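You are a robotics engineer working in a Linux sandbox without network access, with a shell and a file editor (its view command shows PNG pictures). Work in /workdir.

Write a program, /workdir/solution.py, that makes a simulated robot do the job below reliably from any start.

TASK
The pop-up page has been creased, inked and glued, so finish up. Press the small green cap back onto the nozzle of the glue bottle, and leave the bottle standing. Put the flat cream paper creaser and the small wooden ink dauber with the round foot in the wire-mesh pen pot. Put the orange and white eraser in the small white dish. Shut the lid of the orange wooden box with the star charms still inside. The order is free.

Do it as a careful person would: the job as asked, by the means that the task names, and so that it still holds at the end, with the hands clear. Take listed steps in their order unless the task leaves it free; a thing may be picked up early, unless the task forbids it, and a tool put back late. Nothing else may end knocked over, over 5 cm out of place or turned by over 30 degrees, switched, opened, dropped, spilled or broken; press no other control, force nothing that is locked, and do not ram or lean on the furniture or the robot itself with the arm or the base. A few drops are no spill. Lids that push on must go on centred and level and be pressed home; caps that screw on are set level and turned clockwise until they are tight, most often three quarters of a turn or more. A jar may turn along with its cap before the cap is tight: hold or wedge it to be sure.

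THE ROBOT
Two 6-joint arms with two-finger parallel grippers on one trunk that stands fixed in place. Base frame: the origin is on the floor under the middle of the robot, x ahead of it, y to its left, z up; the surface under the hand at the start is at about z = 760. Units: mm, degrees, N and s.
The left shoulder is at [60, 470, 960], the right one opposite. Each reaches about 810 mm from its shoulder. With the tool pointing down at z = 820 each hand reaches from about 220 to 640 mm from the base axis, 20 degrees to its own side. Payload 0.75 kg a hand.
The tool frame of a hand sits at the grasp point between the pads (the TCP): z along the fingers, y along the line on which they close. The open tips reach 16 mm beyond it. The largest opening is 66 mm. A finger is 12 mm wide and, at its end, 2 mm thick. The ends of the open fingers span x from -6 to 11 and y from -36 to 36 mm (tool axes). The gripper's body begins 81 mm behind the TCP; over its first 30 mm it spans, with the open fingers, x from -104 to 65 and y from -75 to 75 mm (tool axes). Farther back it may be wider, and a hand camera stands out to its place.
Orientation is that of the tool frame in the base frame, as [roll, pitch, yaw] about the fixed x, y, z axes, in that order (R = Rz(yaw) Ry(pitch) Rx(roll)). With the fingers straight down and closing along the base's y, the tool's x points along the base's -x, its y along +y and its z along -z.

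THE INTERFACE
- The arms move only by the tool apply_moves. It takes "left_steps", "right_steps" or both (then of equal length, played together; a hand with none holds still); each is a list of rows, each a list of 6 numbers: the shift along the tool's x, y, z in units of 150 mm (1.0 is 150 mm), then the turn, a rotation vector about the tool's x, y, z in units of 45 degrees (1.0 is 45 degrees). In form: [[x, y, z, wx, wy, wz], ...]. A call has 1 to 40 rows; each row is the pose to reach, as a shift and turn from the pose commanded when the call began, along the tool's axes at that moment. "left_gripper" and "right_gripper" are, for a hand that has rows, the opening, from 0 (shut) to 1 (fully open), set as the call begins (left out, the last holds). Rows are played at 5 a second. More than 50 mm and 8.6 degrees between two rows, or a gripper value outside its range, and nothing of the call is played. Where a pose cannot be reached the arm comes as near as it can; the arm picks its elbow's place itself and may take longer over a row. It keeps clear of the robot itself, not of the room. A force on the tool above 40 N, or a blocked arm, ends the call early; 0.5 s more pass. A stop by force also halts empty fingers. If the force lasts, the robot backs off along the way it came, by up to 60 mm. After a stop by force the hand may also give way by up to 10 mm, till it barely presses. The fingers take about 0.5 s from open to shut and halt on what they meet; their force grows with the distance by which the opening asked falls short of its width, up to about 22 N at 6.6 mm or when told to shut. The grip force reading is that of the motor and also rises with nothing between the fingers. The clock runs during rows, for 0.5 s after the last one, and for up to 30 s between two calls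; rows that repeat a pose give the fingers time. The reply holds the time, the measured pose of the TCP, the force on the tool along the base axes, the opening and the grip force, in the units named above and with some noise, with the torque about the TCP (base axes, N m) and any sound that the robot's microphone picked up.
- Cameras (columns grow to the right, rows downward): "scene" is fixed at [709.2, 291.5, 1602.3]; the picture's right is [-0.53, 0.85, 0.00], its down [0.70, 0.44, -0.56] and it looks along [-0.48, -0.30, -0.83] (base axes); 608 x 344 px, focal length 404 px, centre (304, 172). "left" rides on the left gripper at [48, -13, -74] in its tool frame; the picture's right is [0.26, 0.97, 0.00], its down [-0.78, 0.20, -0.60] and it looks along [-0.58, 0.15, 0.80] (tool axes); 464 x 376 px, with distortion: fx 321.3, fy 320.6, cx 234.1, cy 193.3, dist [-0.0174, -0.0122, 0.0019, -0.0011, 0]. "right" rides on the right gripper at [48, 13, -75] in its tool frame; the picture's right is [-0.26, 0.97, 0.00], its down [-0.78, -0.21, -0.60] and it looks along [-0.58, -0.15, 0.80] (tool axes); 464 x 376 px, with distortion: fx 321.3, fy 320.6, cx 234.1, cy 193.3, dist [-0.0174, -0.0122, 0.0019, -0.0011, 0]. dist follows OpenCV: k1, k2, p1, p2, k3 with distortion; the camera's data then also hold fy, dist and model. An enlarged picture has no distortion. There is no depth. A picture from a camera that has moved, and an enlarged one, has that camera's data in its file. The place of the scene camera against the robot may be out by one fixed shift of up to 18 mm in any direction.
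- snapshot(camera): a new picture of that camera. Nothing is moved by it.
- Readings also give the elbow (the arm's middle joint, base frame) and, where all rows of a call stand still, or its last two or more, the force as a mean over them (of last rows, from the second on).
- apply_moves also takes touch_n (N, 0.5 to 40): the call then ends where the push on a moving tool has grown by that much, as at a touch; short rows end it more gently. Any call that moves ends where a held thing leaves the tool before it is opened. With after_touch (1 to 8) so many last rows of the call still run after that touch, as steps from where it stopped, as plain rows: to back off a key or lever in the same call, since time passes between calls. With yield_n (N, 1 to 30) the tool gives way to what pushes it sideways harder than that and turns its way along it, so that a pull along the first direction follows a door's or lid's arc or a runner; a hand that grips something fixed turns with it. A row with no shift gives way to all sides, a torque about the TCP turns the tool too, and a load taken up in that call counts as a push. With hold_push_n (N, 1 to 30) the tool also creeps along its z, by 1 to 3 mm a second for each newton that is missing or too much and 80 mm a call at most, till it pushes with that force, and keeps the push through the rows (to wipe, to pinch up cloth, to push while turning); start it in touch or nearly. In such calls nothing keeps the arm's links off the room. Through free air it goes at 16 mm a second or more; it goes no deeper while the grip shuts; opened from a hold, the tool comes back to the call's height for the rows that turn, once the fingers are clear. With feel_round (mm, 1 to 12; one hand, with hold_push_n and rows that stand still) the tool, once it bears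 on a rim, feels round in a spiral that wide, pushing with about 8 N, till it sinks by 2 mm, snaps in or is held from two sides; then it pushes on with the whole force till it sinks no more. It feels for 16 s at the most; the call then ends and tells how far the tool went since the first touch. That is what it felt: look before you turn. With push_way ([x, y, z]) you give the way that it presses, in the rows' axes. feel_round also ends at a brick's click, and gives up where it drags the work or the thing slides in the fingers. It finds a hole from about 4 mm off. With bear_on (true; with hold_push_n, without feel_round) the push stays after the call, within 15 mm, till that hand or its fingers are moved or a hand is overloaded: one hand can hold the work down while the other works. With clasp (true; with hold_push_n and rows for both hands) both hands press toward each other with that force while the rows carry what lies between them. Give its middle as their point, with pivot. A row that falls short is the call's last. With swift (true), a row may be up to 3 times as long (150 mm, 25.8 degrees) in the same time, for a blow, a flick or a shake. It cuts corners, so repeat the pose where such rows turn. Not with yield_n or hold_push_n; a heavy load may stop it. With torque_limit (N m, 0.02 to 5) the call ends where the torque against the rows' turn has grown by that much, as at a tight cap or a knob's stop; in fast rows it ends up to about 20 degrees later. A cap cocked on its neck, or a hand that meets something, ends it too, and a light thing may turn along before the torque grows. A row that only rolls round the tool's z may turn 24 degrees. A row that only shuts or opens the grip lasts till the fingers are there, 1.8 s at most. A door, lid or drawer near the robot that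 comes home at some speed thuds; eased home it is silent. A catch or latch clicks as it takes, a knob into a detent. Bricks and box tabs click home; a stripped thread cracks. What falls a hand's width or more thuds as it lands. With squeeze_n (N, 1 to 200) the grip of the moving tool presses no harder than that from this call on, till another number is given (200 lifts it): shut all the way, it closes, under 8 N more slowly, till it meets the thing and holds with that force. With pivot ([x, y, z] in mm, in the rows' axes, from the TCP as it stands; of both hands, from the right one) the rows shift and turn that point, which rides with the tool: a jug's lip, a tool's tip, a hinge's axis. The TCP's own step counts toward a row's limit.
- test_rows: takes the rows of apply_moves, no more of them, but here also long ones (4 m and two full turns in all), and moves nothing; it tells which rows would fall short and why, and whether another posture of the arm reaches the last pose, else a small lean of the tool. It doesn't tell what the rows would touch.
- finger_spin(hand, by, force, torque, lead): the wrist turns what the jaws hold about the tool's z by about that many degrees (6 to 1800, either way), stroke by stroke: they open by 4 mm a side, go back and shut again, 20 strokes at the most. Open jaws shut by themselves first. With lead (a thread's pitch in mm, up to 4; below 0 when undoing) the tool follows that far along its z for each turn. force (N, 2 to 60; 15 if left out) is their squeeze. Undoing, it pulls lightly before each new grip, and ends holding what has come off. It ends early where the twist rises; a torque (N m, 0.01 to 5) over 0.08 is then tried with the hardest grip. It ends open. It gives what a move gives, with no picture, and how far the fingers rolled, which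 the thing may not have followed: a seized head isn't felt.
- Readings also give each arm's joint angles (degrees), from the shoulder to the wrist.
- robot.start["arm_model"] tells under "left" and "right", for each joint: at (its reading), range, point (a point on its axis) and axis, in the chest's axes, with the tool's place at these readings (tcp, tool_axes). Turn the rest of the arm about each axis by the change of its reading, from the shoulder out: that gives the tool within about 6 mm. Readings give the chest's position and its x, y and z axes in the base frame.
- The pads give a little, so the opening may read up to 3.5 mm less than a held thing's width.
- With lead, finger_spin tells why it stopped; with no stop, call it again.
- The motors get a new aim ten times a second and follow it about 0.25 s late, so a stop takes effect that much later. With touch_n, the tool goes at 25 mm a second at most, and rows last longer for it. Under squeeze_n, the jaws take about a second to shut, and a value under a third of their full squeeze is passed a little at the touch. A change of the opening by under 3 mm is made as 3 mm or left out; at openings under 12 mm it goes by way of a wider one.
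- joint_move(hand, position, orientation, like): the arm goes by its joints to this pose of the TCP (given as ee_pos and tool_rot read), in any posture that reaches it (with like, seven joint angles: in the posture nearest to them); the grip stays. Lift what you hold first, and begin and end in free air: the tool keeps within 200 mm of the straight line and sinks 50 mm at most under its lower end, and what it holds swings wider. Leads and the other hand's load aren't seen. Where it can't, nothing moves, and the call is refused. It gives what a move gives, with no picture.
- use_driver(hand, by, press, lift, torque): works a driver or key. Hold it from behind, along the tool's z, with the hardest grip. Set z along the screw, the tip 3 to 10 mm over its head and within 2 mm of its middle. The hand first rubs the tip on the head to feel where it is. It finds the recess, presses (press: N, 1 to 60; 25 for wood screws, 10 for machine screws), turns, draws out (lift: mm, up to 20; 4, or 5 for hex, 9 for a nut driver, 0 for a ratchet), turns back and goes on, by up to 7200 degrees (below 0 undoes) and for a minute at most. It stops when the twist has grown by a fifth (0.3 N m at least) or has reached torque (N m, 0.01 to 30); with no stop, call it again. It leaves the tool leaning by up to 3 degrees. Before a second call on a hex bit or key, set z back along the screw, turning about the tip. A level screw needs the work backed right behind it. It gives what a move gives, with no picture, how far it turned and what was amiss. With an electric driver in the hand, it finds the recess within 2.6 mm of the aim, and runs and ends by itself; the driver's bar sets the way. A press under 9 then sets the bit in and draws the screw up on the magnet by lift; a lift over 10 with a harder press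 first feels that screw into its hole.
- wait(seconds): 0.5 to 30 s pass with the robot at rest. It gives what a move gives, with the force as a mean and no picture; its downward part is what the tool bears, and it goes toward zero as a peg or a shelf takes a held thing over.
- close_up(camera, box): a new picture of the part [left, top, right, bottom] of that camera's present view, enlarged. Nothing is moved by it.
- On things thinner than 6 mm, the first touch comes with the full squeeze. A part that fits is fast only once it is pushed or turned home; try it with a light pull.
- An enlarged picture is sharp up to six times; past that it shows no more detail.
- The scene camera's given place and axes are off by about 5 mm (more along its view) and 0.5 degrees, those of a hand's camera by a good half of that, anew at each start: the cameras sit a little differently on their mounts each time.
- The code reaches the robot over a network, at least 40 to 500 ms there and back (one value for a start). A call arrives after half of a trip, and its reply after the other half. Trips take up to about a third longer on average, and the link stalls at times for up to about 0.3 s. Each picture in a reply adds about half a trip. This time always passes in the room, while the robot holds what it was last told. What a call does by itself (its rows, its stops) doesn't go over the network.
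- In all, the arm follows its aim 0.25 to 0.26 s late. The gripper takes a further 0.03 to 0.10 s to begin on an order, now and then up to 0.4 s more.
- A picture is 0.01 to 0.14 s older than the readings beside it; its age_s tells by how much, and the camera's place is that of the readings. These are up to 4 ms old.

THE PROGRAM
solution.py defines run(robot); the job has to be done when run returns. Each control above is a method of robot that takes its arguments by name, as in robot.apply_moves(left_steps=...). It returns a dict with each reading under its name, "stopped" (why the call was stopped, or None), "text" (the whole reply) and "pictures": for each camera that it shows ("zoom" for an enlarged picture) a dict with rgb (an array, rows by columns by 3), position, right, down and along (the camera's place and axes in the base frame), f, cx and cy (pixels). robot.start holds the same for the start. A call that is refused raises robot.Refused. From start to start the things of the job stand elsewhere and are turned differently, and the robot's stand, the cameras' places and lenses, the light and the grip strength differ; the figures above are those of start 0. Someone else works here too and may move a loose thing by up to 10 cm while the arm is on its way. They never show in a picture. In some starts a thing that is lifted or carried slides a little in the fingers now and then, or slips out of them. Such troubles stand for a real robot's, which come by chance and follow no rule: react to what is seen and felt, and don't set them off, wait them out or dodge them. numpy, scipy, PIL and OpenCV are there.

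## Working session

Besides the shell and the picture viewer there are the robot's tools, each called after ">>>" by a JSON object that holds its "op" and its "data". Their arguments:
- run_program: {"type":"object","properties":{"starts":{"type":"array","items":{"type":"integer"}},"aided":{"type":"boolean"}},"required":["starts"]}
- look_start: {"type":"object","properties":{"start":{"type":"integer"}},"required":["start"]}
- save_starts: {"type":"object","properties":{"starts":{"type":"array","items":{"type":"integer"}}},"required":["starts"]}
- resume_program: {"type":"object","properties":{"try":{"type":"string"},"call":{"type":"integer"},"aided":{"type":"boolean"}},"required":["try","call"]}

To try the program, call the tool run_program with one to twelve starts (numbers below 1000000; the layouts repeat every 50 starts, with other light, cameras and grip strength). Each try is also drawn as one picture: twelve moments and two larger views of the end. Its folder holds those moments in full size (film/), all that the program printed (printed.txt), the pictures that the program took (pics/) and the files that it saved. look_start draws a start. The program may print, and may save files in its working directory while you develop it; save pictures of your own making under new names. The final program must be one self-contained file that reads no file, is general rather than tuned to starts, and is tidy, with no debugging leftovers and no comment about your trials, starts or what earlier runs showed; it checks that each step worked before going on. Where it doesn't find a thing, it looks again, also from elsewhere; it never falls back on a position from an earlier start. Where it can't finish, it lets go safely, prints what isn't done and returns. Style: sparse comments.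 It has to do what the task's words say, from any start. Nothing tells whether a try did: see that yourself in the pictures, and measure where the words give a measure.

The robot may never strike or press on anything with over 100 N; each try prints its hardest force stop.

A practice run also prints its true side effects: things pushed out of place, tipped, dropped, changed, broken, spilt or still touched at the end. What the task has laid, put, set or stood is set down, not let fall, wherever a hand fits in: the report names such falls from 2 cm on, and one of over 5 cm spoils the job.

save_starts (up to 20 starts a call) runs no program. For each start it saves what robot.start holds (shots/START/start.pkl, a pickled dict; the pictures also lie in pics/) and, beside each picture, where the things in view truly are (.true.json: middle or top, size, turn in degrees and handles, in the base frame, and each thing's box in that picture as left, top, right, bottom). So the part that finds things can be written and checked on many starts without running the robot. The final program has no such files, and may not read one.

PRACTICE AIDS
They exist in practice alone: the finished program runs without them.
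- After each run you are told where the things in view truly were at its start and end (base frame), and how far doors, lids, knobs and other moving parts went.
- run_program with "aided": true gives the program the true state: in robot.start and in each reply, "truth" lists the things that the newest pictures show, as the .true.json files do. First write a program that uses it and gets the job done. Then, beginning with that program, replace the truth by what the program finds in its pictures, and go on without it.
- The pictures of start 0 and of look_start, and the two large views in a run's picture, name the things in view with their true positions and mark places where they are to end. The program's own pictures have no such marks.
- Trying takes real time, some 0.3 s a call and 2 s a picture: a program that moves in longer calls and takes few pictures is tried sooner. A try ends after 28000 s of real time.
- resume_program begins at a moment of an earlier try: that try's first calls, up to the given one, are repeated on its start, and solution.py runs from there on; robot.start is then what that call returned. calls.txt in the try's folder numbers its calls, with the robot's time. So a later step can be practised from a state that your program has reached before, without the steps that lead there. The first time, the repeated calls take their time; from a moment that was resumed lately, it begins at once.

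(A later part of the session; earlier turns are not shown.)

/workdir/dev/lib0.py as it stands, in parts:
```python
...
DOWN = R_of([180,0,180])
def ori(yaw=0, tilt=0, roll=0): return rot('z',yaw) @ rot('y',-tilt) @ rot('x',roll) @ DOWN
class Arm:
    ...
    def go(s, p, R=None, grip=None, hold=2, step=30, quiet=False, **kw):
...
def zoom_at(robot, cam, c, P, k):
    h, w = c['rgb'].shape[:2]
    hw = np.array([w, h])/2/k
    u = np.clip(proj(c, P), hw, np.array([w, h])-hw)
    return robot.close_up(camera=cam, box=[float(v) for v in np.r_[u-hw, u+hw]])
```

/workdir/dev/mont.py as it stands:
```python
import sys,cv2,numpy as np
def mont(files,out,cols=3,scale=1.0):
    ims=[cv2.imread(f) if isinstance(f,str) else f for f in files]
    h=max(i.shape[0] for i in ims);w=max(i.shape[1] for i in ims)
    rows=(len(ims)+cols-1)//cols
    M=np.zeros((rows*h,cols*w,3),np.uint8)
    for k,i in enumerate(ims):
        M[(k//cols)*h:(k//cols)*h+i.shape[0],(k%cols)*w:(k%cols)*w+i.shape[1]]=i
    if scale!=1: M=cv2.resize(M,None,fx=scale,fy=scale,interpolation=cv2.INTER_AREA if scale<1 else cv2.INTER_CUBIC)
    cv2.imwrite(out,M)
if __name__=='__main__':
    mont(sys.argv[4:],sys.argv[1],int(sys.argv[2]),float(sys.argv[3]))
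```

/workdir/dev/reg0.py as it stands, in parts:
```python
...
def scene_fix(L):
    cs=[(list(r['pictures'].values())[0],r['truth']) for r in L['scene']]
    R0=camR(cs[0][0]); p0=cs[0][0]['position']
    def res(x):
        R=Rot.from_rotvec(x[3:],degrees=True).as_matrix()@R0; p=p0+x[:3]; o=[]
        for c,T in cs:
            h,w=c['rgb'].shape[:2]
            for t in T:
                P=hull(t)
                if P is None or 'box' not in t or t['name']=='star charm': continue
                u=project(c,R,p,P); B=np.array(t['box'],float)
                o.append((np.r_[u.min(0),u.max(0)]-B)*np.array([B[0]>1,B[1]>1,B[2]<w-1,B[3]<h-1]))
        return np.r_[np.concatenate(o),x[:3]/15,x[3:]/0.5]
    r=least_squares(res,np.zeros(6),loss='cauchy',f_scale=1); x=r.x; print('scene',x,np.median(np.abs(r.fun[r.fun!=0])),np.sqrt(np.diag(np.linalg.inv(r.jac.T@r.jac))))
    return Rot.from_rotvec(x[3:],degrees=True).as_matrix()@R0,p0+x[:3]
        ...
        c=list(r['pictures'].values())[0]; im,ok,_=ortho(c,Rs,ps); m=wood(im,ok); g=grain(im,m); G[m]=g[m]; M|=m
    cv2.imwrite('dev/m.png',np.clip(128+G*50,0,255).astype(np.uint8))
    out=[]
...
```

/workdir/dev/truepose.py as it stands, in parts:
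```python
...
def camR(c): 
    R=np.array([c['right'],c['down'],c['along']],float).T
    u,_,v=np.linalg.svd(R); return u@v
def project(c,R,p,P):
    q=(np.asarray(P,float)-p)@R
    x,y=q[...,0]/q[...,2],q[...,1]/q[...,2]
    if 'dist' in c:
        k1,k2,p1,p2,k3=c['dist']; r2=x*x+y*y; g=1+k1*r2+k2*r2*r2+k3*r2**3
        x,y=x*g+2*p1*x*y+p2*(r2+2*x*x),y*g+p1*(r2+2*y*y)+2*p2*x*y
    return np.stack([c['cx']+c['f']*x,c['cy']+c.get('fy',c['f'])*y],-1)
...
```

```bash
cd /workdir; python3 - <<'E'
s=open('dev/reg0.py').read()
s=s.replace("cs=[(list(r['pictures'].values())[0],r['truth']) for r in L['scene']]","cs=[(L['start']['pictures']['scene'],json.load(open('shots/%s/pics/000_scene.true.json'%sys.argv[1].split('start')[1]))['things'])]")
open('dev/reg0.py','w').write(s)
E
time python3 dev/reg0.py runs/005_start0 | cut -c1-150;  python3 dev/reg0.py runs/005_start7 | cut -c1-150
```

```text
scene [ 6.9 -7.  -3.3  0.1 -0.2  0.4] 0.3901794390653682 [6.8 6.7 4.6 0.4 0.4 0.3]
r [ 330. -131. 1043.] (0, 0) d [1.  5.2 5.9] w [-3.3 -6.   0.9] wtool [ 3.3 -6.  -0.9] (np.int64(138), 145) sd [0.3 0.  0.1]
r [ 252. -129. 1034.] (0, 0) d [1.6 6.1 5.2] w [-2.4 -6.4  1.3] wtool [ 2.4 -6.4 -1.2] (np.int64(178), 188) sd [0.3 0.  0. ]
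r [ 398. -130. 1043.] (0, 0) d [-1.6  4.2  6.2] w [-3.6 -5.8  0.4] wtool [ 3.6 -5.8 -0.4] (np.int64(74), 78) sd [0.6 0.1 0.1]
r [ 400.  -55. 1044.] (0, 0) d [-3.1  9.   4.3] w [-3.1 -5.2 -1.8] wtool [ 3.1 -5.2  1.7] (np.int64(45), 53) sd [0.8 0.1 0.1]
r [ 301.  -53. 1028.] (0, 0) d [-1.1  7.9  4.5] w [-2.5 -6.3  0.5] wtool [ 2.5 -6.4 -0.3] (np.int64(141), 152) sd [0.3 0.  0. ]
r [ 300. -333. 1036.] (0, 0) d [ 3.2 -3.3  8.7] w [-4.9 -4.5  1.6] wtool [ 4.9 -4.5 -1.6] (np.int64(160), 171) sd [0.2 0.1 0. ]
r [ 397. -334. 1040.] (0, 0) d [ 1.2 -1.7  8.2] w [-5.5 -3.9  1.4] wtool [ 5.5 -3.9 -1.5] (np.int64(81), 90) sd [0.4 0.1 0.1]
r [ 328. -186. 1043.] (0, 0) d [2.1 3.7 6.5] w [-3.7 -5.7  1.2] wtool [ 3.7 -5.6 -1.3] (np.int64(141), 145) sd [0.3 0.  0.1]
r [ 328. -186. 1003.] (0, -25) d [ 2.2  1.3 -0.7] w [-5.  -5.1  1.5] wtool [ 5.1 -5.1  0.7] (np.int64(165), 166) sd [0.2 0.  0. ]
r [ 329. -183.  994.] (0, 20) d [-2.4  8.  11.2] w [-2.3 -6.   3.2] wtool [ 1.1 -6.  -3.7] (np.int64(58), 65) sd [0.3 0.  0.1]
r [ 397. -184. 1003.] (45, 0) d [0.3 3.3 6.6] w [-4.2 -5.6  1.6] wtool [ 6.9 -1.  -1.6] (np.int64(27), 28) sd [2.5 0.2 0.4]
r [ 398. -184. 1002.] (90, 0) d [1.9 2.4 6.2] w [-4.  -5.3  1.6] wtool [ 5.4  4.  -1.6] (np.int64(105), 122) sd [0.3 0.  0. ]
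r [ 398. -184. 1002.] (-45, 0) d [1.3 4.9 6.1] w [-4.4 -5.1  1.6] wtool [-0.5 -6.7 -1.7] (np.int64(145), 151) sd [0.2 0.  0. ]
r [ 398. -184. 1002.] (-90, 0) d [2.6 5.7 5.6] w [-4.5 -4.9  1.6] wtool [-4.9 -4.5 -1.6] (np.int64(218), 228) sd [0.1 0.  0. ]
r [ 332. -181. 1033.] (0, 0) d [1.5 3.9 6.8] w [-3.7 -5.8  1.4] wtool [ 3.6 -5.8 -1.3] (np.int64(140), 142) sd [0.3 0.  0.1]
right (450, -100, 1000, 45, 30) fail
right (450, -100, 1000, 45, 45) fail
r [ 328. -186. 1043.] (0, 0) d [2.4 3.6 6.8] w [-3.7 -5.7  1.2] wtool [ 3.7 -5.6 -1.3] (np.int64(139), 143) sd [0.3 0.  0.1]
r [ 328. -383.  946.] (0, 0) d [ 0.7 -5.   8.6] w [-5.1 -3.3  3.5] wtool [ 5.2 -3.3 -3.4] (np.int64(133), 137) sd [0.1 0.1 0. ]
r [ 330. -382.  884.] (0, 0) d [-0.4 -2.9  8.4] w [-4.4 -3.   4.7] wtool [ 4.3 -3.  -4.8] (np.int64(115), 118) sd [0.1 0.  0. ]
r [ 331. -381.  844.] (0, 0) d [-1.5 -1.4  7.8] w [-3.9 -2.9  5.4] wtool [ 3.8 -2.8 -5.5] (np.int64(98), 100) sd [0.1 0.  0. ]
r [ 328. -384. 1034.] (0, 0) d [ 1.8 -5.5  9. ] w [-5.6 -3.4  1.7] wtool [ 5.7 -3.4 -1.6] (np.int64(126), 134) sd [0.2 0.1 0. ]
l [ 331.  133. 1042.] (0, 0) d [-6.  -4.3  0.1] w [-2.8 -0.3 -1.4] wtool [ 2.8 -0.3  1.4] (np.int64(91), 113) sd [0.6 0.  0.1]
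l [ 252.  128. 1034.] (0, 0) d [-7.6 -5.3  0.2] w [-2.8  0.2 -1.3] wtool [2.8 0.2 1.3] (np.int64(100), 123) sd [0.3 0.  0.1]
l [ 398.  131. 1043.] (0, 0) d [-5.6 -3.4 -0.2] w [-2.8 -0.7 -1.6] wtool [ 2.8 -0.7  1.6] (np.int64(61), 77) sd [1.3 0.1 0.2]
l [ 400.   52. 1046.] (0, 0) d [-3.3 -7.9  1.6] w [-2.4 -0.4 -2. ] wtool [ 2.4 -0.4  2. ] (np.int64(44), 55) sd [1.7 0.1 0.3]
l [ 300.   53. 1024.] (0, 0) d [-6.9 -5.   0.2] w [-2.8  0.2 -1.5] wtool [2.8 0.2 1.6] (np.int64(108), 123) sd [0.4 0.  0.1]
l [ 301.  332. 1037.] (0, 0) d [-4.  -4.  -1.3] w [-2.5 -1.3 -1.2] wtool [ 2.5 -1.3  1.2] (np.int64(120), 144) sd [0.5 0.1 0.1]
l [ 396.  334. 1039.] (0, 0) d [-2.9 -0.8 -1.6] w [-2.6 -1.7 -1.3] wtool [ 2.6 -1.7  1.3] (np.int64(48), 59) sd [1.7 0.2 0.3]
l [ 328.  185. 1040.] (0, 0) d [-6.1 -4.3 -0.5] w [-2.8 -0.6 -1.4] wtool [ 2.8 -0.6  1.3] (np.int64(95), 117) sd [0.6 0.  0.1]
l [ 327.  185. 1001.] (0, -25) d [-4.8 -4.1 -0.4] w [-3.4 -0.9 -0.4] wtool [ 2.9 -0.9  1.8] (np.int64(90), 114) sd [0.4 0.  0.1]
l [330. 182. 994.] (0, 20) d [-6.5 -3.8 -1.3] w [-2.3  0.2 -1.5] wtool [2.7 0.2 0.7] (np.int64(53), 65) sd [0.6 0.1 0.1]
l [ 397.  185. 1001.] (-45, 0) d [-2.2 -3.3  0.5] w [-2.7 -0.7 -1.1] wtool [ 1.4 -2.4  1.1] (np.int64(35), 40) sd [0.8 0.1 0.1]
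l [ 398.  185. 1001.] (-90, 0) d [-0.5 -3.1 -0.4] w [-2.9 -0.7 -1.1] wtool [-0.7 -2.9  1.1] (np.int64(134), 155) sd [0.2 0.  0. ]
l [ 398.  185. 1001.] (45, 0) d [-4.4 -5.4 -0.2] w [-2.7 -0.6 -1.2] wtool [2.4 1.5 1.2] (np.int64(79), 96) sd [0.5 0.1 0.1]
l [ 398.  184. 1001.] (90, 0) d [-2.7 -6.9 -0.1] w [-2.9 -0.4 -1.1] wtool [0.4 2.9 1.1] (np.int64(171), 189) sd [0.2 0.  0. ]
l [ 332.  182. 1032.] (0, 0) d [-6.4 -4.4 -0.7] w [-2.8 -0.7 -1.3] wtool [ 2.8 -0.7  1.3] (np.int64(98), 112) sd [0.5 0.  0.1]
left (450, 100, 1000, -45, 30) fail
left (450, 100, 1000, -45, 45) fail
l [ 329.  186. 1041.] (0, 0) d [-5.5 -4.2 -0.4] w [-2.8 -0.5 -1.3] wtool [ 2.8 -0.5  1.3] (np.int64(91), 115) sd [0.7 0.  0.1]
l [330. 381. 945.] (0, 0) d [-2.2 -2.7 -1.4] w [-2.  -1.8 -0.7] wtool [ 2.  -1.8  0.8] (np.int64(84), 91) sd [0.4 0.1 0.1]
l [291. 381. 880.] (0, 0) d [-1.9 -2.9 -0.9] w [-1.9 -1.7 -0.4] wtool [ 1.9 -1.7  0.4] (np.int64(80), 85) sd [0.2 0.1 0.1]
l [293. 380. 842.] (0, 0) d [-1.6 -2.2 -1.2] w [-1.8 -1.8 -0.2] wtool [ 1.8 -1.8  0.2] (np.int64(66), 71) sd [0.1 0.1 0.1]
l [ 326.  383. 1031.] (0, 0) d [-2.4 -2.8 -1.8] w [-2.2 -1.8 -1.2] wtool [ 2.1 -1.8  1.2] (np.int64(107), 119) sd [0.7 0.1 0.1]
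scene [-8.5  9.8 -1.7  0.1  0.3  0.2] 0.2075354845116777 [6.7 4.2 5.5 0.4 0.5 0.2]
r [ 329. -132. 1042.] (0, 0) d [ 3.2  0.3 -3.2] w [-0.1 -0.1 -0. ] wtool [ 0.1 -0.1  0. ] (np.int64(154), 158) sd [0.3 0.  0.1]
r [ 250. -129. 1034.] (0, 0) d [ 2.1  0.6 -3.6] w [-0.1 -0.2 -0.1] wtool [ 0.1 -0.2  0.1] (np.int64(137), 141) sd [0.2 0.  0. ]
r [ 398. -130. 1043.] (0, 0) d [ 3.   0.4 -3.4] w [-0.2 -0.2 -0. ] wtool [ 0.2 -0.2  0. ] (np.int64(99), 107) sd [0.5 0.  0.1]
r [ 399.  -54. 1042.] (0, 0) d [ 3.2  1.2 -3.5] w [-0.2 -0.1 -0.1] wtool [ 0.2 -0.1  0.1] (np.int64(86), 90) sd [0.6 0.  0.1]
r [ 301.  -53. 1028.] (0, 0) d [ 2.4  0.5 -4.1] w [-0.1 -0.3 -0. ] wtool [ 0.1 -0.3  0.1] (np.int64(143), 145) sd [0.2 0.  0. ]
r [ 301. -334. 1040.] (0, 0) d [ 1.9 -1.1 -2.6] w [-0.1 -0.2 -0.1] wtool [ 0.1 -0.2  0.1] (np.int64(206), 211) sd [0.2 0.  0. ]
r [ 397. -336. 1042.] (0, 0) d [ 2.2 -1.3 -3. ] w [-0.  -0.2 -0. ] wtool [ 0.  -0.2  0. ] (np.int64(113), 116) sd [0.3 0.1 0. ]
r [ 327. -187. 1042.] (0, 0) d [ 2.5 -0.3 -3.1] w [-0.1 -0.2 -0. ] wtool [ 0.1 -0.2  0. ] (np.int64(158), 165) sd [0.3 0.  0.1]
r [ 327. -185. 1002.] (0, -25) d [ 0.5 -0.1 -4.3] w [-0.3 -0.2 -0.1] wtool [ 0.2 -0.2  0.2] (np.int64(121), 130) sd [0.3 0.  0. ]
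r [ 330. -183.  995.] (0, 20) d [ 3.  -0.6 -2.3] w [-0.  -0.3  0.1] wtool [ 0.  -0.3 -0.1] (np.int64(108), 114) sd [0.2 0.  0. ]
r [ 398. -184. 1002.] (45, 0) d [-0.   2.  -4.5] w [-0.2 -0.6 -0.1] wtool [ 0.5 -0.3  0.1] (np.int64(49), 57) sd [0.9 0.1 0.2]
r [ 399. -183. 1002.] (90, 0) d [-0.4  1.1 -4.3] w [ 0.1 -0.2 -0. ] wtool [ 0.2 -0.1  0. ] (np.int64(171), 192) sd [0.2 0.  0. ]
r [ 399. -184. 1001.] (-45, 0) d [ 1.6 -2.4 -3.9] w [-0.2 -0.4 -0. ] wtool [-0.1 -0.4  0. ] (np.int64(145), 157) sd [0.2 0.  0. ]
r [ 399. -184. 1001.] (-90, 0) d [ 0.7 -3.1 -4.1] w [-0.3 -0.2 -0. ] wtool [-0.2 -0.3  0. ] (np.int64(196), 207) sd [0.2 0.  0. ]
r [ 333. -182. 1034.] (0, 0) d [ 2.3 -0.3 -3.4] w [-0.1 -0.2 -0. ] wtool [ 0.1 -0.2  0. ] (np.int64(154), 157) sd [0.3 0.  0. ]
r [ 450. -153. 1007.] (45, 30) d [5.1 0.3 1.6] w [-0.2  0.1  0.2] wtool [-0.1  0.2 -0.2] (np.int64(10), 10) sd [2.4 0.3 0.4]
right (450, -100, 1000, 45, 45) fail
r [ 329. -187. 1044.] (0, 0) d [ 2.4 -0.3 -3.2] w [-0.1 -0.2 -0. ] wtool [ 0.1 -0.2  0. ] (np.int64(160), 163) sd [0.3 0.  0. ]
r [ 331. -382.  946.] (0, 0) d [ 2.  -1.7 -3.2] w [-0.  -0.2 -0. ] wtool [ 0.  -0.2  0. ] (np.int64(163), 167) sd [0.1 0.  0. ]
r [ 332. -383.  884.] (0, 0) d [ 1.7 -2.1 -3.4] w [-0.  -0.2 -0. ] wtool [ 0.  -0.2  0. ] (np.int64(133), 138) sd [0.1 0.  0. ]
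r [ 332. -382.  844.] (0, 0) d [ 1.6 -2.1 -3.5] w [-0.1 -0.2 -0. ] wtool [ 0.1 -0.2  0. ] (np.int64(119), 119) sd [0.1 0.  0. ]
r [ 329. -384. 1031.] (0, 0) d [ 1.9 -1.9 -3. ] w [-0.  -0.3 -0. ] wtool [ 0.  -0.3  0. ] (np.int64(187), 188) sd [0.2 0.  0. ]
l [ 329.  135. 1044.] (0, 0) d [4.6 5.1 0.8] w [ 1.4 -0.1  1.4] wtool [-1.5 -0.1 -1.4] (np.int64(141), 146) sd [0.3 0.  0.1]
l [ 251.  130. 1035.] (0, 0) d [5.3 4.2 0.6] w [ 1.6 -0.4  1.4] wtool [-1.6 -0.4 -1.4] (np.int64(121), 133) sd [0.2 0.1 0. ]
l [ 398.  130. 1042.] (0, 0) d [4.3 5.4 1.1] w [1.3 0.1 1.5] wtool [-1.3  0.1 -1.5] (np.int64(80), 88) sd [0.7 0.1 0.1]
l [ 401.   57. 1042.] (0, 0) d [ 2.2  6.1 -0.9] w [1.5 0.  1.9] wtool [-1.4  0.  -1.9] (np.int64(96), 103) sd [0.7 0.  0.1]
l [ 302.   53. 1031.] (0, 0) d [5.  4.5 1. ] w [ 1.5 -0.3  1.6] wtool [-1.5 -0.3 -1.6] (np.int64(135), 139) sd [0.3 0.  0. ]
l [ 299.  335. 1036.] (0, 0) d [ 2.5  6.  -1. ] w [1.3 0.1 1.2] wtool [-1.3  0.1 -1.2] (np.int64(53), 57) sd [0.9 0.1 0.2]
l [ 398.  335. 1039.] (0, 0) d [ 3.6  3.9 -0.3] w [1.5 0.7 1.4] wtool [-1.5  0.7 -1.4] (np.int64(28), 29) sd [2.3 0.3 0.4]
l [ 329.  187. 1042.] (0, 0) d [4.2 5.8 0.6] w [ 1.4 -0.   1.3] wtool [-1.4 -0.  -1.3] (np.int64(118), 123) sd [0.3 0.1 0.1]
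l [ 329.  186. 1002.] (0, -25) d [ 3.1  3.9 -1. ] w [2.3 0.1 0.7] wtool [-1.8  0.1 -1.6] (np.int64(97), 111) sd [0.4 0.1 0.1]
l [330. 185. 995.] (0, 20) d [4.7 1.3 0.4] w [ 1.4 -0.6  1.7] wtool [-1.9 -0.6 -1.1] (np.int64(48), 52) sd [0.4 0.1 0.1]
l [ 398.  188. 1002.] (-45, 0) d [4.4 0.7 0.5] w [1.7 0.3 1.4] wtool [-1.   1.4 -1.4] (np.int64(65), 74) sd [0.6 0.2 0.1]
l [ 399.  187. 1002.] (-90, 0) d [2.2 0.2 0.1] w [1.4 0.1 1.4] wtool [ 0.1  1.4 -1.4] (np.int64(172), 187) sd [0.2 0.  0. ]
l [ 398.  186. 1002.] (45, 0) d [ 1.4  5.  -0.2] w [1.7 0.1 1.3] wtool [-1.3 -1.2 -1.3] (np.int64(74), 78) sd [0.8 0.1 0.1]
l [ 398.  186. 1002.] (90, 0) d [ 0.1  4.6 -0.3] w [1.8 0.4 1.3] wtool [-0.4 -1.8 -1.4] (np.int64(61), 67) sd [0.8 0.1 0.1]
l [ 331.  184. 1034.] (0, 0) d [4.4 5.5 0.1] w [ 1.4 -0.   1.3] wtool [-1.4 -0.  -1.3] (np.int64(113), 121) sd [0.3 0.1 0.1]
l [ 449.  157. 1007.] (-45, 30) d [12.9 -5.  -4.1] w [0.9 2.6 0.6] wtool [ 0.7  2.5 -1.1] (np.int64(8), 9) sd [3.4 0.4 0.5]
left (450, 100, 1000, -45, 45) fail
l [ 329.  188. 1043.] (0, 0) d [4.4 5.9 0.3] w [ 1.3 -0.   1.3] wtool [-1.4 -0.  -1.3] (np.int64(116), 122) sd [0.4 0.1 0.1]
l [329. 384. 946.] (0, 0) d [-0.4  4.7 -3.1] w [ 1.  -0.6  0.9] wtool [-1.  -0.6 -0.9] (np.int64(17), 17) sd [3.1 0.5 0.7]
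l [290. 384. 881.] (0, 0) d [ 3.8  7.4 -3.5] w [-0.8  0.4  0. ] wtool [ 0.8  0.4 -0. ] (np.int64(15), 15) sd [1.6 0.6 0.5]
l [289. 383. 843.] (0, 0) d [ 4.4  8.2 -5.9] w [-2.8 -0.  -1. ] wtool [ 2.8 -0.   0.9] (np.int64(10), 10) sd [1.2 1.  0.5]
l [ 329.  384. 1031.] (0, 0) d [2.  3.  0.6] w [1.7 0.5 1.3] wtool [-1.7  0.5 -1.4] (np.int64(32), 32) sd [2.  0.2 0.3]/workdir/dev/reg0.py:10: RuntimeWarning: overflow encountered in cast
  u=project(c,R,p,GRID).astype(np.float32); h,w=c['rgb'].shape[:2]; q=(GRID-p)@R

real	0m23.018s
user	0m22.397s
sys	0m1.222s
```

```bash
cd /workdir; cat > dev/kin0.py <<'E'
import sys,pickle,numpy as np
sys.path.insert(0,'dev')
from truepose import *
np.set_printoptions(suppress=True, precision=2, linewidth=170)
class Kin:
    def __init__(s,m):
        k=[0,1,3,4,5,6]; s.at=np.array(m['at'])[k]; s.pt=np.array(m['point'])[k]+[0,0,960]; s.ax=np.array(m['axis'])[k]; s.ax/=np.linalg.norm(s.ax,axis=1)[:,None]
        s.tcp=np.array(m['tcp'])+[0,0,960]; R=np.array(m['tool_axes']).T; u,_,v=np.linalg.svd(R); s.R=u@v
    def fk(s,q):
        R=np.eye(3); t=np.zeros(3); A=[];P=[]
        for a,p,d in zip(s.ax,s.pt,q-s.at):
            A.append(R@a);P.append(R@p+t)
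            r=Rot.from_rotvec(a*d,degrees=True).as_matrix(); t=t+R@(p-r@p); R=R@r
        return R@s.tcp+t,R@s.R,np.array(A),np.array(P)
if __name__=='__main__':
  for run in sys.argv[1:]:
    M,D=pickle.load(open(run+'/reg.pkl','rb'))
    for side in('right','left'):
        K=Kin(M[side]); d=[x for x in D if x[0]==side and x[5]>40]
        E=[]
        for _,r,c,R,p,n,sd in d:
            q=np.array(r[side+'_joint angles'])[[0,1,3,4,5,6]]; t,Rt,_,_=K.fk(q); Rr=Rot.from_euler('xyz',r[side+'_tool_rot'],degrees=True).as_matrix()
            E.append(np.r_[t-r[side+'_ee_pos'],Rot.from_matrix(Rt@Rr.T).as_rotvec(degrees=True),Rr.T@(c['position']-r[side+'_ee_pos'])])
        print(run,side,'fk err max',np.abs(E).max(0)[:6],'cam',np.mean(E,0)[6:],np.std(E,0)[6:])
        def res(x,grav):
            o=[]
            for _,r,c,R,p,n,sd in d:
                q=np.array(r[side+'_joint angles'])[[0,1,3,4,5,6]]
                t0,R0,A,P=K.fk(q)
                com=t0-R0[:,2]*120
                tau=np.array([a@np.cross(com-pp,[0,0,-1]) for a,pp in zip(A,P)])/300
                t1,R1,_,_=K.fk(q+x[:6]+grav*x[18:24]*tau)
                Rc=R0.T@camR(c); pc=R0.T@(c['position']-np.array(r[side+'_ee_pos']))
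                Rp=R1@Rot.from_rotvec(x[9:12],degrees=True).as_matrix()@Rc; pp=np.array(r[side+'_ee_pos'])+t1-t0+R1@(pc+x[6:9])
                Q=Rot.from_rotvec(x[15:18],degrees=True).as_matrix(); Rp=Q@Rp; pp=Q@(pp-[400,0,760])+[400,0,760]+x[12:15]
                o.append(np.r_[(pp-p)/np.hypot(sd[:3],0.3),Rot.from_matrix(Rp@R.T).as_rotvec(degrees=True)/np.hypot(sd[3:],0.05)]); raw.append(np.r_[pp-p,Rot.from_matrix(Rp@R.T).as_rotvec(degrees=True)])
            return np.r_[np.concatenate(o),x[:6]/4,x[6:9]/2,x[9:12]/0.3,x[12:15]/4,x[15:18]/0.3,x[18:]/1]
        for grav in(0,1):
            raw=[]; r=least_squares(res,np.zeros(24),args=(grav,)); raw=[]; res(r.x,grav)
            print('  dq',r.x[:6],'mount',r.x[6:12],'\n     map',r.x[12:18],'grav',r.x[18:],'rms',np.std(raw,0))
E
python3 dev/kin0.py runs/005_start0 runs/005_start7
```

```text
runs/005_start0 right fk err max [0.43 0.28 0.61 0.09 0.11 0.11] cam [ 47.7   12.43 -73.79] [0.28 0.3  0.13]
  dq [ 2.17  0.92  0.13 -6.14 -1.91  1.09] mount [ 2.2  -0.04 -7.11  0.08 -0.23  0.03] 
     map [-3.1   0.95  5.26 -0.15 -0.39 -0.17] grav [0. 0. 0. 0. 0. 0.] rms [0.6  0.73 0.39 0.09 0.13 0.05]
  dq [ 2.2   0.57  0.31 -6.18 -1.84  1.12] mount [ 2.17 -0.01 -7.51  0.09 -0.21  0.03] 
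     map [-2.65  1.38  4.83 -0.09 -0.4  -0.16] grav [-0.    0.21 -0.14 -0.34 -0.79  0.  ] rms [0.57 0.76 0.47 0.08 0.11 0.05]
runs/005_start0 left fk err max [0.39 0.42 0.53 0.08 0.11 0.1 ] cam [ 48.78 -12.68 -74.62] [0.2  0.25 0.12]
  dq [-0.16 -0.13  0.13  1.58 -2.24 -1.75] mount [ 2.26  0.73  1.64 -0.17 -0.08 -0.02] 
     map [-4.69  1.83  1.45 -0.26  0.07  0.16] grav [0. 0. 0. 0. 0. 0.] rms [0.67 1.21 0.34 0.1  0.1  0.05]
  dq [-0.15 -0.1  -0.05  1.56 -2.28 -1.74] mount [ 2.29  0.74  1.65 -0.17 -0.08 -0.02] 
     map [-4.77  1.78  1.71 -0.27  0.08  0.16] grav [ 0.   -0.02  0.22 -0.19  0.52 -0.  ] rms [0.66 1.19 0.3  0.11 0.11 0.04]
runs/005_start7 right fk err max [0.64 0.41 0.49 0.1  0.14 0.09] cam [ 48.48  13.13 -73.97] [0.27 0.24 0.16]
  dq [-0.04  0.39  0.17 -0.07 -0.46  0.01] mount [-1.97  0.36  3.09  0.01 -0.13 -0.01] 
     map [-0.48 -1.21  3.32  0.03 -0.16  0.01] grav [0. 0. 0. 0. 0. 0.] rms [0.62 0.65 0.51 0.07 0.12 0.03]
  dq [-0.05  0.32  0.33 -0.06 -0.43  0.01] mount [-2.    0.36  2.87  0.01 -0.13 -0.01] 
     map [-0.36 -1.16  2.91  0.03 -0.17  0.01] grav [ 0.    0.04 -0.17  0.05 -0.87 -0.  ] rms [0.62 0.67 0.51 0.06 0.12 0.02]
runs/005_start7 left fk err max [0.45 0.42 0.51 0.1  0.09 0.08] cam [ 47.8  -12.92 -74.72] [0.19 0.27 0.39]
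  dq [ 0.06 -0.1  -0.7  -1.09  1.83  1.43] mount [-2.58  1.5  -0.68 -0.03 -0.08 -0.02] 
     map [ 1.02 -2.18 -4.98 -0.03  0.15  0.03] grav [0. 0. 0. 0. 0. 0.] rms [0.57 1.3  0.68 0.19 0.13 0.06]
  dq [ 0.05 -0.33  0.43 -1.09  1.88  1.43] mount [-2.48  1.48 -0.73 -0.03 -0.08 -0.03] 
     map [ 1.59 -2.78 -5.32 -0.06  0.13  0.02] grav [-0.    0.08 -1.05  0.21  0.48  0.  ] rms [0.56 1.3  0.63 0.19 0.12 0.06]
```

```bash
cd /workdir
python3 -c "
import pickle
for s in (7,):
  c=pickle.load(open(f'/workdir/shots/{s}/start.pkl','rb'))['pictures']['scene']; print(c['position'],c['along'],c['right'])"
cat > dev/exp2.py <<'E'
def run(robot):
    log = {'start': robot.start, 'hand': []}
    c = robot.start['pictures']['scene']
    L, A = Arm(robot,'left'), Arm(robot,'right')
    L.go([200,450,1100])
    P = np.array([470,-330,960.])
    v = c['position']-(P+[0,0,60]); v /= np.linalg.norm(v)
    z = np.array([0,0,-1.]); z -= v*(z@v); z /= np.linalg.norm(z)
    A.go([400,-300,1040])
    for name, x in (('x', -v), ('y', np.cross(v,z)), ('x2', v)):
        R = np.c_[x, np.cross(z,x), z]
        if name=='x2': A.go(P, np.c_[np.cross(v,z), v*np.sign(np.cross(z,np.cross(v,z))@v), z])
        for g in (1.0, 0.2) if name!='y' else (1.0,):
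            r = A.go(P, R, grip=g, hold=4)
            log['hand'].append((name, g, r, zoom_at(robot,'scene',c,P-z*80,3.2), zoom_at(robot,'scene',c,P-z*25,6)))
    A.go([400,-330,1000], DOWN, grip=1.0)
    for g in (1,0.7,0.45,0.3,0.2,0.1,0):
        r = A.go([330,-330,900], DOWN, grip=g, hold=4, quiet=True); print(g, r['right_width'], r['right_grasp_force'])
        log['hand'].append(('own', g, r, robot.snapshot(camera='right'), robot.close_up(camera='right', box=[116,70,360,260])))
    p = np.array([400,-300,900.]); A.go(p)
    for k in range(3): r = robot.wait(seconds=2); print(r['right_ee_pos'], r['right_wrist_force'])
    for d in ([0,0,1],[1,0,0],[0,1,0]):
        for sg in (1,-1):
            for k in range(6):
                p = p+np.array(d)*sg*1.5; r = A.go(p, hold=0, quiet=True); print(p, np.array(r['right_ee_pos']), np.array(r['right_ee_pos'])-p, r['right_wrist_force'])
    pickle.dump(log, open('log.pkl','wb'))
E
cat dev/lib0.py dev/exp2.py > solution.py
```

```text
[ 652.2  473.8 1502.8] [-0.4017 -0.5512 -0.7313] [-0.8081  0.589   0.    ]
```

>>> {"op": "run_program", "data": {"starts": [7]}}

```text
start 7: the program ran to its end; ended at 95 s after 80 calls; force stops 0; side effects: none; picture: runs/006_start7/film.png
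truly, at the start (base frame, mm): eraser middle [398.0, -253.0, 766.0], turned -131.0 degrees; trinket dish middle [326.0, -31.0, 773.0], turned 13.0 degrees; glue bottle middle [507.0, -87.0, 845.0], turned 86.0 degrees; ink dauber middle [472.0, 236.0, 795.0], turned 19.0 degrees; pen pot middle [505.0, 80.0, 809.0], turned -90.0 degrees; trinket box lid middle [530.0, -230.0, 821.0], turned to 110.0 degrees (shut 0.0, open 110.0); bone folder middle [318.0, 207.0, 763.0], turned -121.0 degrees; glue cap middle [500.0, -30.0, 771.0], turned -90.0 degrees; star charm middle [472.0, -202.0, 765.0], turned -81.0 degrees; wooden trinket box middle [480.0, -230.0, 774.0], turned -90.0 degrees; star charm middle [473.0, -260.0, 765.0], turned -41.0 degrees; star charm middle [489.0, -231.0, 765.0], turned -61.0 degrees; sailing boat chipboard shape middle [598.0, 33.0, 775.0], turned -90.0 degrees; kelp chipboard shape middle [600.0, -11.0, 775.0], turned -90.0 degrees; seahorse chipboard shape middle [610.0, 99.0, 775.0], turned -90.0 degrees; lighthouse chipboard shape middle [612.0, 70.0, 775.0], turned -90.0 degrees
truly, at the end (base frame, mm): eraser middle [398.0, -253.0, 766.0], turned -131.0 degrees; trinket dish middle [326.0, -31.0, 773.0], turned 13.0 degrees; glue bottle middle [507.0, -87.0, 845.0], turned 86.0 degrees; ink dauber middle [472.0, 236.0, 795.0], turned 19.0 degrees; pen pot middle [505.0, 80.0, 809.0], turned -90.0 degrees; trinket box lid middle [530.0, -230.0, 821.0], turned to 110.0 degrees (shut 0.0, open 110.0); bone folder middle [318.0, 207.0, 763.0], turned -121.0 degrees; star charm middle [473.0, -260.0, 765.0], turned -41.0 degrees; wooden trinket box middle [480.0, -230.0, 774.0], turned -90.0 degrees; star charm middle [489.0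, -231.0, 765.0], turned -61.0 degrees; star charm middle [472.0, -202.0, 765.0], turned -81.0 degrees; kelp sticker middle [593.0, -154.0, 774.0], its own corners [[579.0, -125.0, 774.0], [579.0, -182.0, 774.0], [607.0, -182.0, 774.0], [607.0, -125.0, 774.0]], 100% lying open; fair winds sticker middle [626.0, -154.0, 774.0], its own corners [[614.0, -125.0, 774.0], [614.0, -182.0, 774.0], [638.0, -182.0, 774.0], [638.0, -125.0, 774.0]], 100% lying open; glue cap middle [500.0, -30.0, 771.0], turned -90.0 degrees; starfish sticker middle [621.0, -92.0, 774.0], its own corners [[601.0, -66.0, 774.0], [601.0, -118.0, 774.0], [651.0, -118.0, 774.0], [651.0, -66.0, 774.0]], 100% lying open; herring sticker middle [670.0, -155.0, 774.0], its own corners [[646.0, -127.0, 774.0], [646.0, -183.0, 774.0], [694.0, -183.0, 774.0], [694.0, -127.0, 774.0]], 100% lying open
truly, parts that move: trinket box lid turns from 0 (shut) to 110 (open) degrees: 110 at the start, 110 to 110 on the way, 110 at the end
.5] [ 398.3 -299.8  904.7] [-1.7  0.2 -2.8] [-7.1, -3.5, -4.0]
[ 400. -300.  909.] [ 398.2 -299.8  905.2] [-1.8  0.2 -3.8] [-6.4, -3.8, -4.9]
[ 400.  -300.   907.5] [ 398.7 -299.9  905.4] [-1.3  0.1 -2.1] [-4.5, -2.6, -3.3]
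[ 400. -300.  906.] [ 399.1 -299.7  905.5] [-0.9  0.3 -0.5] [0.2, -1.3, 0.7]
[ 400.  -300.   904.5] [ 399.8 -299.   905.4] [-0.2  1.   0.9] [0.1, -1.1, 2.7]
[ 400. -300.  903.] [ 400.6 -298.5  905.4] [0.6 1.5 2.4] [3.4, 1.6, 3.1]
[ 400.  -300.   901.5] [ 401.  -298.3  904.9] [1.  1.7 3.4] [3.9, 1.6, 4.1]
[ 400. -300.  900.] [ 400.5 -298.5  904.2] [0.5 1.5 4.2] [3.1, 0.8, 4.6]
[ 401.5 -300.   900. ] [ 400.4 -298.5  904.1] [-1.1  1.5  4.1] [-2.8, -1.9, 3.7]
[ 403. -300.  900.] [ 400.7 -299.3  902.4] [-2.3  0.7  2.4] [-10.1, -3.9, 0.4]
[ 404.5 -300.   900. ] [ 402.1 -299.5  902.1] [-2.4  0.5  2.1] [-11.4, -4.8, -1.1]
[ 406. -300.  900.] [ 402.8 -299.4  901.7] [-3.2  0.6  1.7] [-12.1, -5.1, -0.7]
[ 407.5 -300.   900. ] [ 405.8 -298.5  902.3] [-1.7  1.5  2.3] [-12.0, -4.4, -1.0]
[ 409. -300.  900.] [ 406.6 -298.8  901.9] [-2.4  1.2  1.9] [-11.8, -5.6, -1.6]
[ 407.5 -300.   900. ] [ 407.  -298.6  901.6] [-0.5  1.4  1.6] [-1.0, -0.3, 1.2]
[ 406. -300.  900.] [ 407.  -298.6  901.5] [1.  1.4 1.5] [2.5, 0.4, 3.7]
[ 404.5 -300.   900. ] [ 406.1 -298.4  900.9] [1.6 1.6 0.9] [6.4, 2.3, 2.2]
[ 403. -300.  900.] [ 404.9 -298.7  899.7] [ 1.9  1.3 -0.3] [7.3, 3.1, 1.6]
[ 401.5 -300.   900. ] [ 402.7 -298.6  898.4] [ 1.2  1.4 -1.6] [9.5, 4.1, 1.7]
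[ 400. -300.  900.] [ 400.8 -299.3  896.6] [ 0.8  0.7 -3.4] [10.9, 4.0, 0.9]
[ 400.  -298.5  900. ] [ 400.5 -299.1  896.5] [ 0.5 -0.6 -3.5] [8.6, 3.5, -0.8]
[ 400. -297.  900.] [ 399.8 -297.5  896.4] [-0.2 -0.5 -3.6] [6.1, 2.2, -1.8]
[ 400.  -295.5  900. ] [ 398.8 -295.6  896.5] [-1.2 -0.1 -3.5] [0.1, -0.4, -2.3]
[ 400. -294.  900.] [ 398.3 -294.4  896.6] [-1.7 -0.4 -3.4] [-2.4, -1.2, -3.6]
[ 400.  -292.5  900. ] [ 398.2 -293.2  897. ] [-1.8 -0.7 -3. ] [-7.3, -3.9, -2.2]
[ 400. -291.  900.] [ 398.2 -291.9  897.4] [-1.8 -0.9 -2.6] [-7.0, -4.6, -2.5]
[ 400.  -292.5  900. ] [ 398.2 -291.5  897.6] [-1.8  1.  -2.4] [-3.6, -2.4, -2.8]
[ 400. -294.  900.] [ 398.5 -291.8  897.7] [-1.5  2.2 -2.3] [-3.1, 0.1, -2.9]
[ 400.  -295.5  900. ] [ 398.9 -292.7  897.9] [-1.1  2.8 -2.1] [2.7, 2.7, 0.5]
[ 400. -297.  900.] [ 399.6 -294.   897.8] [-0.4  3.  -2.2] [6.9, 4.7, 0.6]
[ 400.  -298.5  900. ] [ 400.  -295.3  897.8] [ 0.   3.2 -2.2] [6.1, 5.2, 1.3]
[ 400. -300.  900.] [ 400.2 -297.4  896.8] [ 0.2  2.6 -3.2] [9.3, 5.2, -0.4]
```

```bash
cd /workdir; head -32 runs/006_start7/printed.txt; cat > dev/grip0.py <<'E'
import sys,pickle,numpy as np,cv2
sys.path.insert(0,'dev')
from truepose import *
from mont import mont
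L=pickle.load(open('runs/006_start7/log.pkl','rb'))
out=[]
for name,g,r,a,b in L['hand'][:5]:
    if name=='x2' and g==1: continue
    Rt=Rot.from_euler('xyz',r['right_tool_rot'],degrees=True).as_matrix(); t=np.array(r['right_ee_pos'])+[2.4,-0.3,-3.2]
    if name=='x2': continue
    c=a['pictures']['zoom']; R=Rot.from_rotvec([.1,.3,.2],degrees=True).as_matrix()@camR(c); p=c['position']+[-8.5,9.8,-1.7]
    k=2.6; u=np.arange(-120,100,1/k); z=np.arange(-190,30,1/k); U,Z=np.meshgrid(u,z)
    P=np.stack([0*U,U,Z],-1) if name!='y' else np.stack([U,0*U,Z],-1)
    m=project(c,R,p,t+P@Rt.T).astype(np.float32); im=cv2.remap(c['rgb'],m[...,0],m[...,1],cv2.INTER_CUBIC)[...,::-1]
    im=(255*(im/255.)**0.55).astype(np.uint8).copy()
    for v in range(-120,100,20):
        x=int((v+120)*k); cv2.line(im,(x,0),(x,im.shape[0]),(0,0,255) if v==0 else (0,160,0),1); cv2.putText(im,str(v),(x+1,10),0,0.35,(0,0,255))
    for v in range(-180,30,20):
        y=int((v+190)*k); cv2.line(im,(0,y),(im.shape[1],y),(0,0,255) if v==0 else (0,160,0),1); cv2.putText(im,str(v),(0,y-2),0,0.35,(0,0,255))
    out.append(im)
mont(out,'dev/m.png',3)
E
python3 dev/grip0.py
```

```text
go l [ 200.  450. 1100.] err [ 0.1  0.1 -1.2] [-0.9  0.1  0.1] F [7.4, -3.0, 5.0]  3.8
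go r [ 400. -300. 1040.] err [-0.2  1.5  5.8] [ 0.6 -0.3 -0. ] F [0.1, 1.7, 5.8]  6.1
go r [ 470. -330.  960.] err [-2.6  0.8  1. ] [ 0.6  0.2 -0.1] F [-12.4, 0.2, -1.8]  10.1
go r [ 470. -330.  960.] err [-1.8  0.7  2. ] [ 0.6  0.1 -0.2] F [-11.6, -1.9, -0.9]  12.7
go r [ 470. -330.  960.] err [-1.2  1.   1.3] [0.7 0.1 0.2] F [-10.3, -0.7, -1.4]  18.3
go r [ 470. -330.  960.] err [-1.   1.   1.4] [0.7 0.1 0.2] F [-8.2, -0.3, -0.7]  20.6
go r [ 470. -330.  960.] err [-0.9  0.8  1.1] [0.6 0.1 0. ] F [-3.9, -0.9, 0.5]  24.8
go r [ 470. -330.  960.] err [-0.8  0.9  1.1] [0.5 0.2 0.1] F [-4.8, -1.3, 1.0]  27.6
go r [ 400. -330. 1000.] err [ 1.4  0.6 -6.4] [ 0.3  1.1 -0.3] F [14.8, 5.4, 3.0]  32.7
1 65.8 0.0
0.7 45.9 0.1
0.45 30.0 0.1
0.3 19.9 0.1
0.2 12.9 0.1
0.1 5.9 0.0
0 0.0 19.6
go r [ 400. -300.  900.] err [-2.2  0.4  1.3] [ 0.4  0.1 -0.1] F [-11.1, -5.3, -0.4]  53.1
[398.3, -299.5, 901.6] [-9.8, -4.8, -0.9]
[398.7, -299.4, 901.4] [-7.7, -2.9, 0.0]
[399.0, -299.4, 901.5] [-5.9, -2.6, 1.1]
[ 400.  -300.   901.5] [ 398.1 -299.8  901.8] [-1.9  0.2  0.3] [-9.7, -4.1, -1.3]
[ 400. -300.  903.] [ 398.4 -299.8  902.6] [-1.6  0.2 -0.4] [-9.3, -4.3, -3.0]
[ 400.  -300.   904.5] [ 398.3 -299.9  902.9] [-1.7  0.1 -1.6] [-9.4, -4.7, -2.9]
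[ 400. -300.  906.] [ 398.5 -300.   903.7] [-1.5  0.  -2.3] [-8.0, -4.5, -3.9]
[ 400.  -300.   907.5] [ 398.3 -299.8  904.7] [-1.7  0.2 -2.8] [-7.1, -3.5, -4.0]
[ 400. -300.  909.] [ 398.2 -299.8  905.2] [-1.8  0.2 -3.8] [-6.4, -3.8, -4.9]
[ 400.  -300.   907.5] [ 398.7 -299.9  905.4] [-1.3  0.1 -2.1] [-4.5, -2.6, -3.3]
[ 400. -300.  906.] [ 399.1 -299.7  905.5] [-0.9  0.3 -0.5] [0.2, -1.3, 0.7]
[ 400.  -300.   904.5] [ 399.8 -299.   905.4] [-0.2  1.   0.9] [0.1, -1.1, 2.7]
[ 400. -300.  903.] [ 400.6 -298.5  905.4] [0.6 1.5 2.4] [3.4, 1.6, 3.1]
[ 400.  -300.   901.5] [ 401.  -298.3  904.9] [1.  1.7 3.4] [3.9, 1.6, 4.1]
[ 400. -300.  900.] [ 400.5 -298.5  904.2] [0.5 1.5 4.2] [3.1, 0.8, 4.6]
```

View /workdir/dev/m.png

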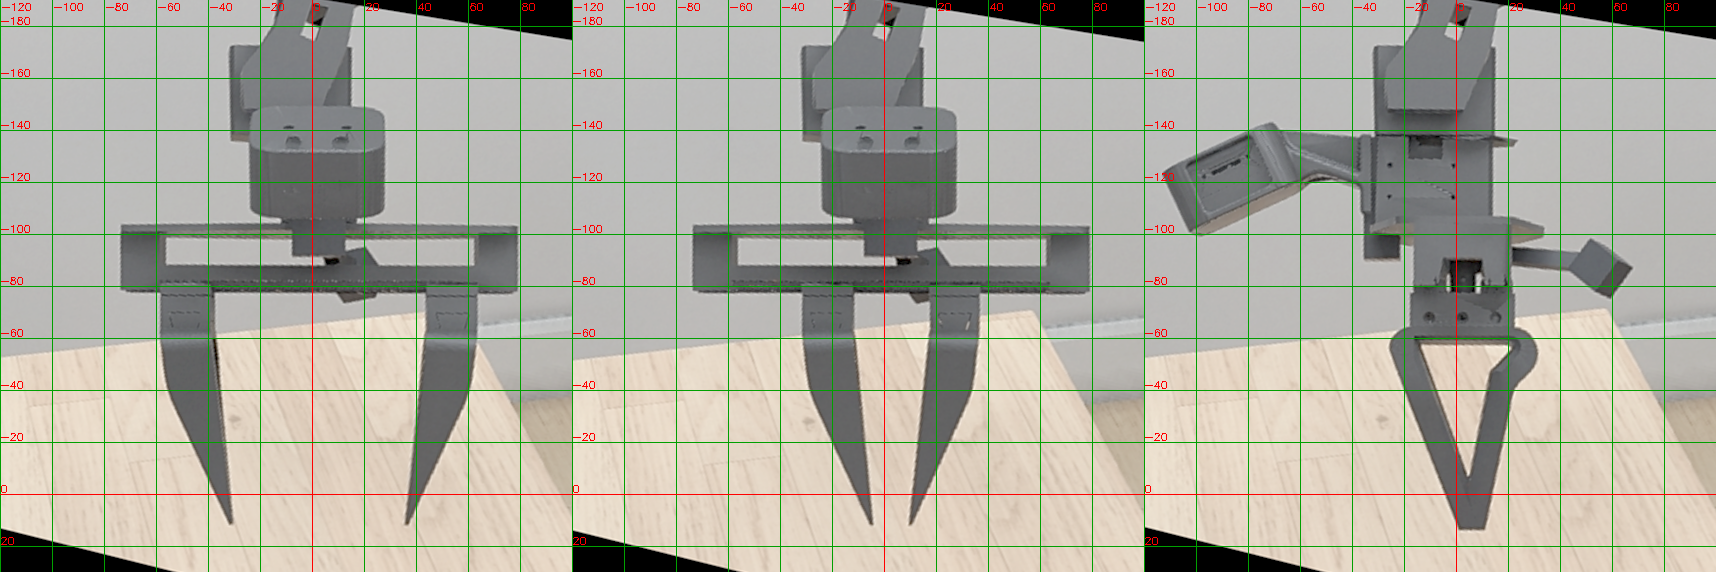

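```bash
cd /workdir
cat > dev/exp3.py <<'E'
def run(robot):
    log = {'start': robot.start, 'hand': []}
    A = Arm(robot,'right'); rng = np.random.default_rng(0)
    def go(tag, p, R, **k):
        r = A.go(p, R, quiet=tag=='free', **k); log['hand'].append((tag, np.array(p), R, r)); return r
    go('free', [380,-300,1020], DOWN, grip=0.2)
    for k in range(30):
        go('free', np.array([400,-260,1010])+rng.uniform(-1,1,3)*[70,70,25], ori(rng.uniform(0,60), rng.uniform(0,30), rng.uniform(-15,15)), hold=int(rng.integers(0,3)))
    P = np.array([370,-400,900.])
    go('free', P+[0,0,100], DOWN); go('free', P, DOWN); go('free', P-[0,0,105], DOWN, grip=0.0)
    r = A.go(P-[0,0,140], DOWN, touch_n=3, step=4, hold=0); print(r['text'].split('right_ee')[1])
    for k in range(2):
        r = robot.wait(seconds=1); print(r['right_ee_pos'], r['right_wrist_force'])
    log['hand'].append(('touch', None, None, r, robot.snapshot(camera='right')))
    def rel(d, **k):
        r = robot.apply_moves(right_steps=[list(np.array(d)/150)+[0,0,0]]*3, **k); print('rel', d, k, r['right_ee_pos'], r['right_tool_rot'], r['right_wrist_force'], r['stopped'], r['time_s'], [l for l in r['text'].split('\n') if not l.startswith(('left_','right_','chest','time','right joints'))]); log['hand'].append(('rel', d, None, r)); return r
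    for k in range(5): rel([0,0,3])
    log['hand'].append(('pressed', None, None, r, robot.snapshot(camera='right')))
    rel([0,0,-15]); rel([0,0,-30]); rel([0,0,25])
    r = robot.apply_moves(right_steps=[[0]*6]*15, hold_push_n=20); print(r['text'].split('right_ee')[1])
    rel([0,0,-40])
    r = robot.joint_move(hand='right', position=[370,-400,830], orientation=[180,0,180]); print(r['text'].split('right_ee')[1])
    rel([0,0,-20]); rel([0,0,20])
    pickle.dump(log, open('log.pkl','wb'))
E
cat dev/lib0.py dev/exp3.py > solution.py
```

```text
(no output)
```

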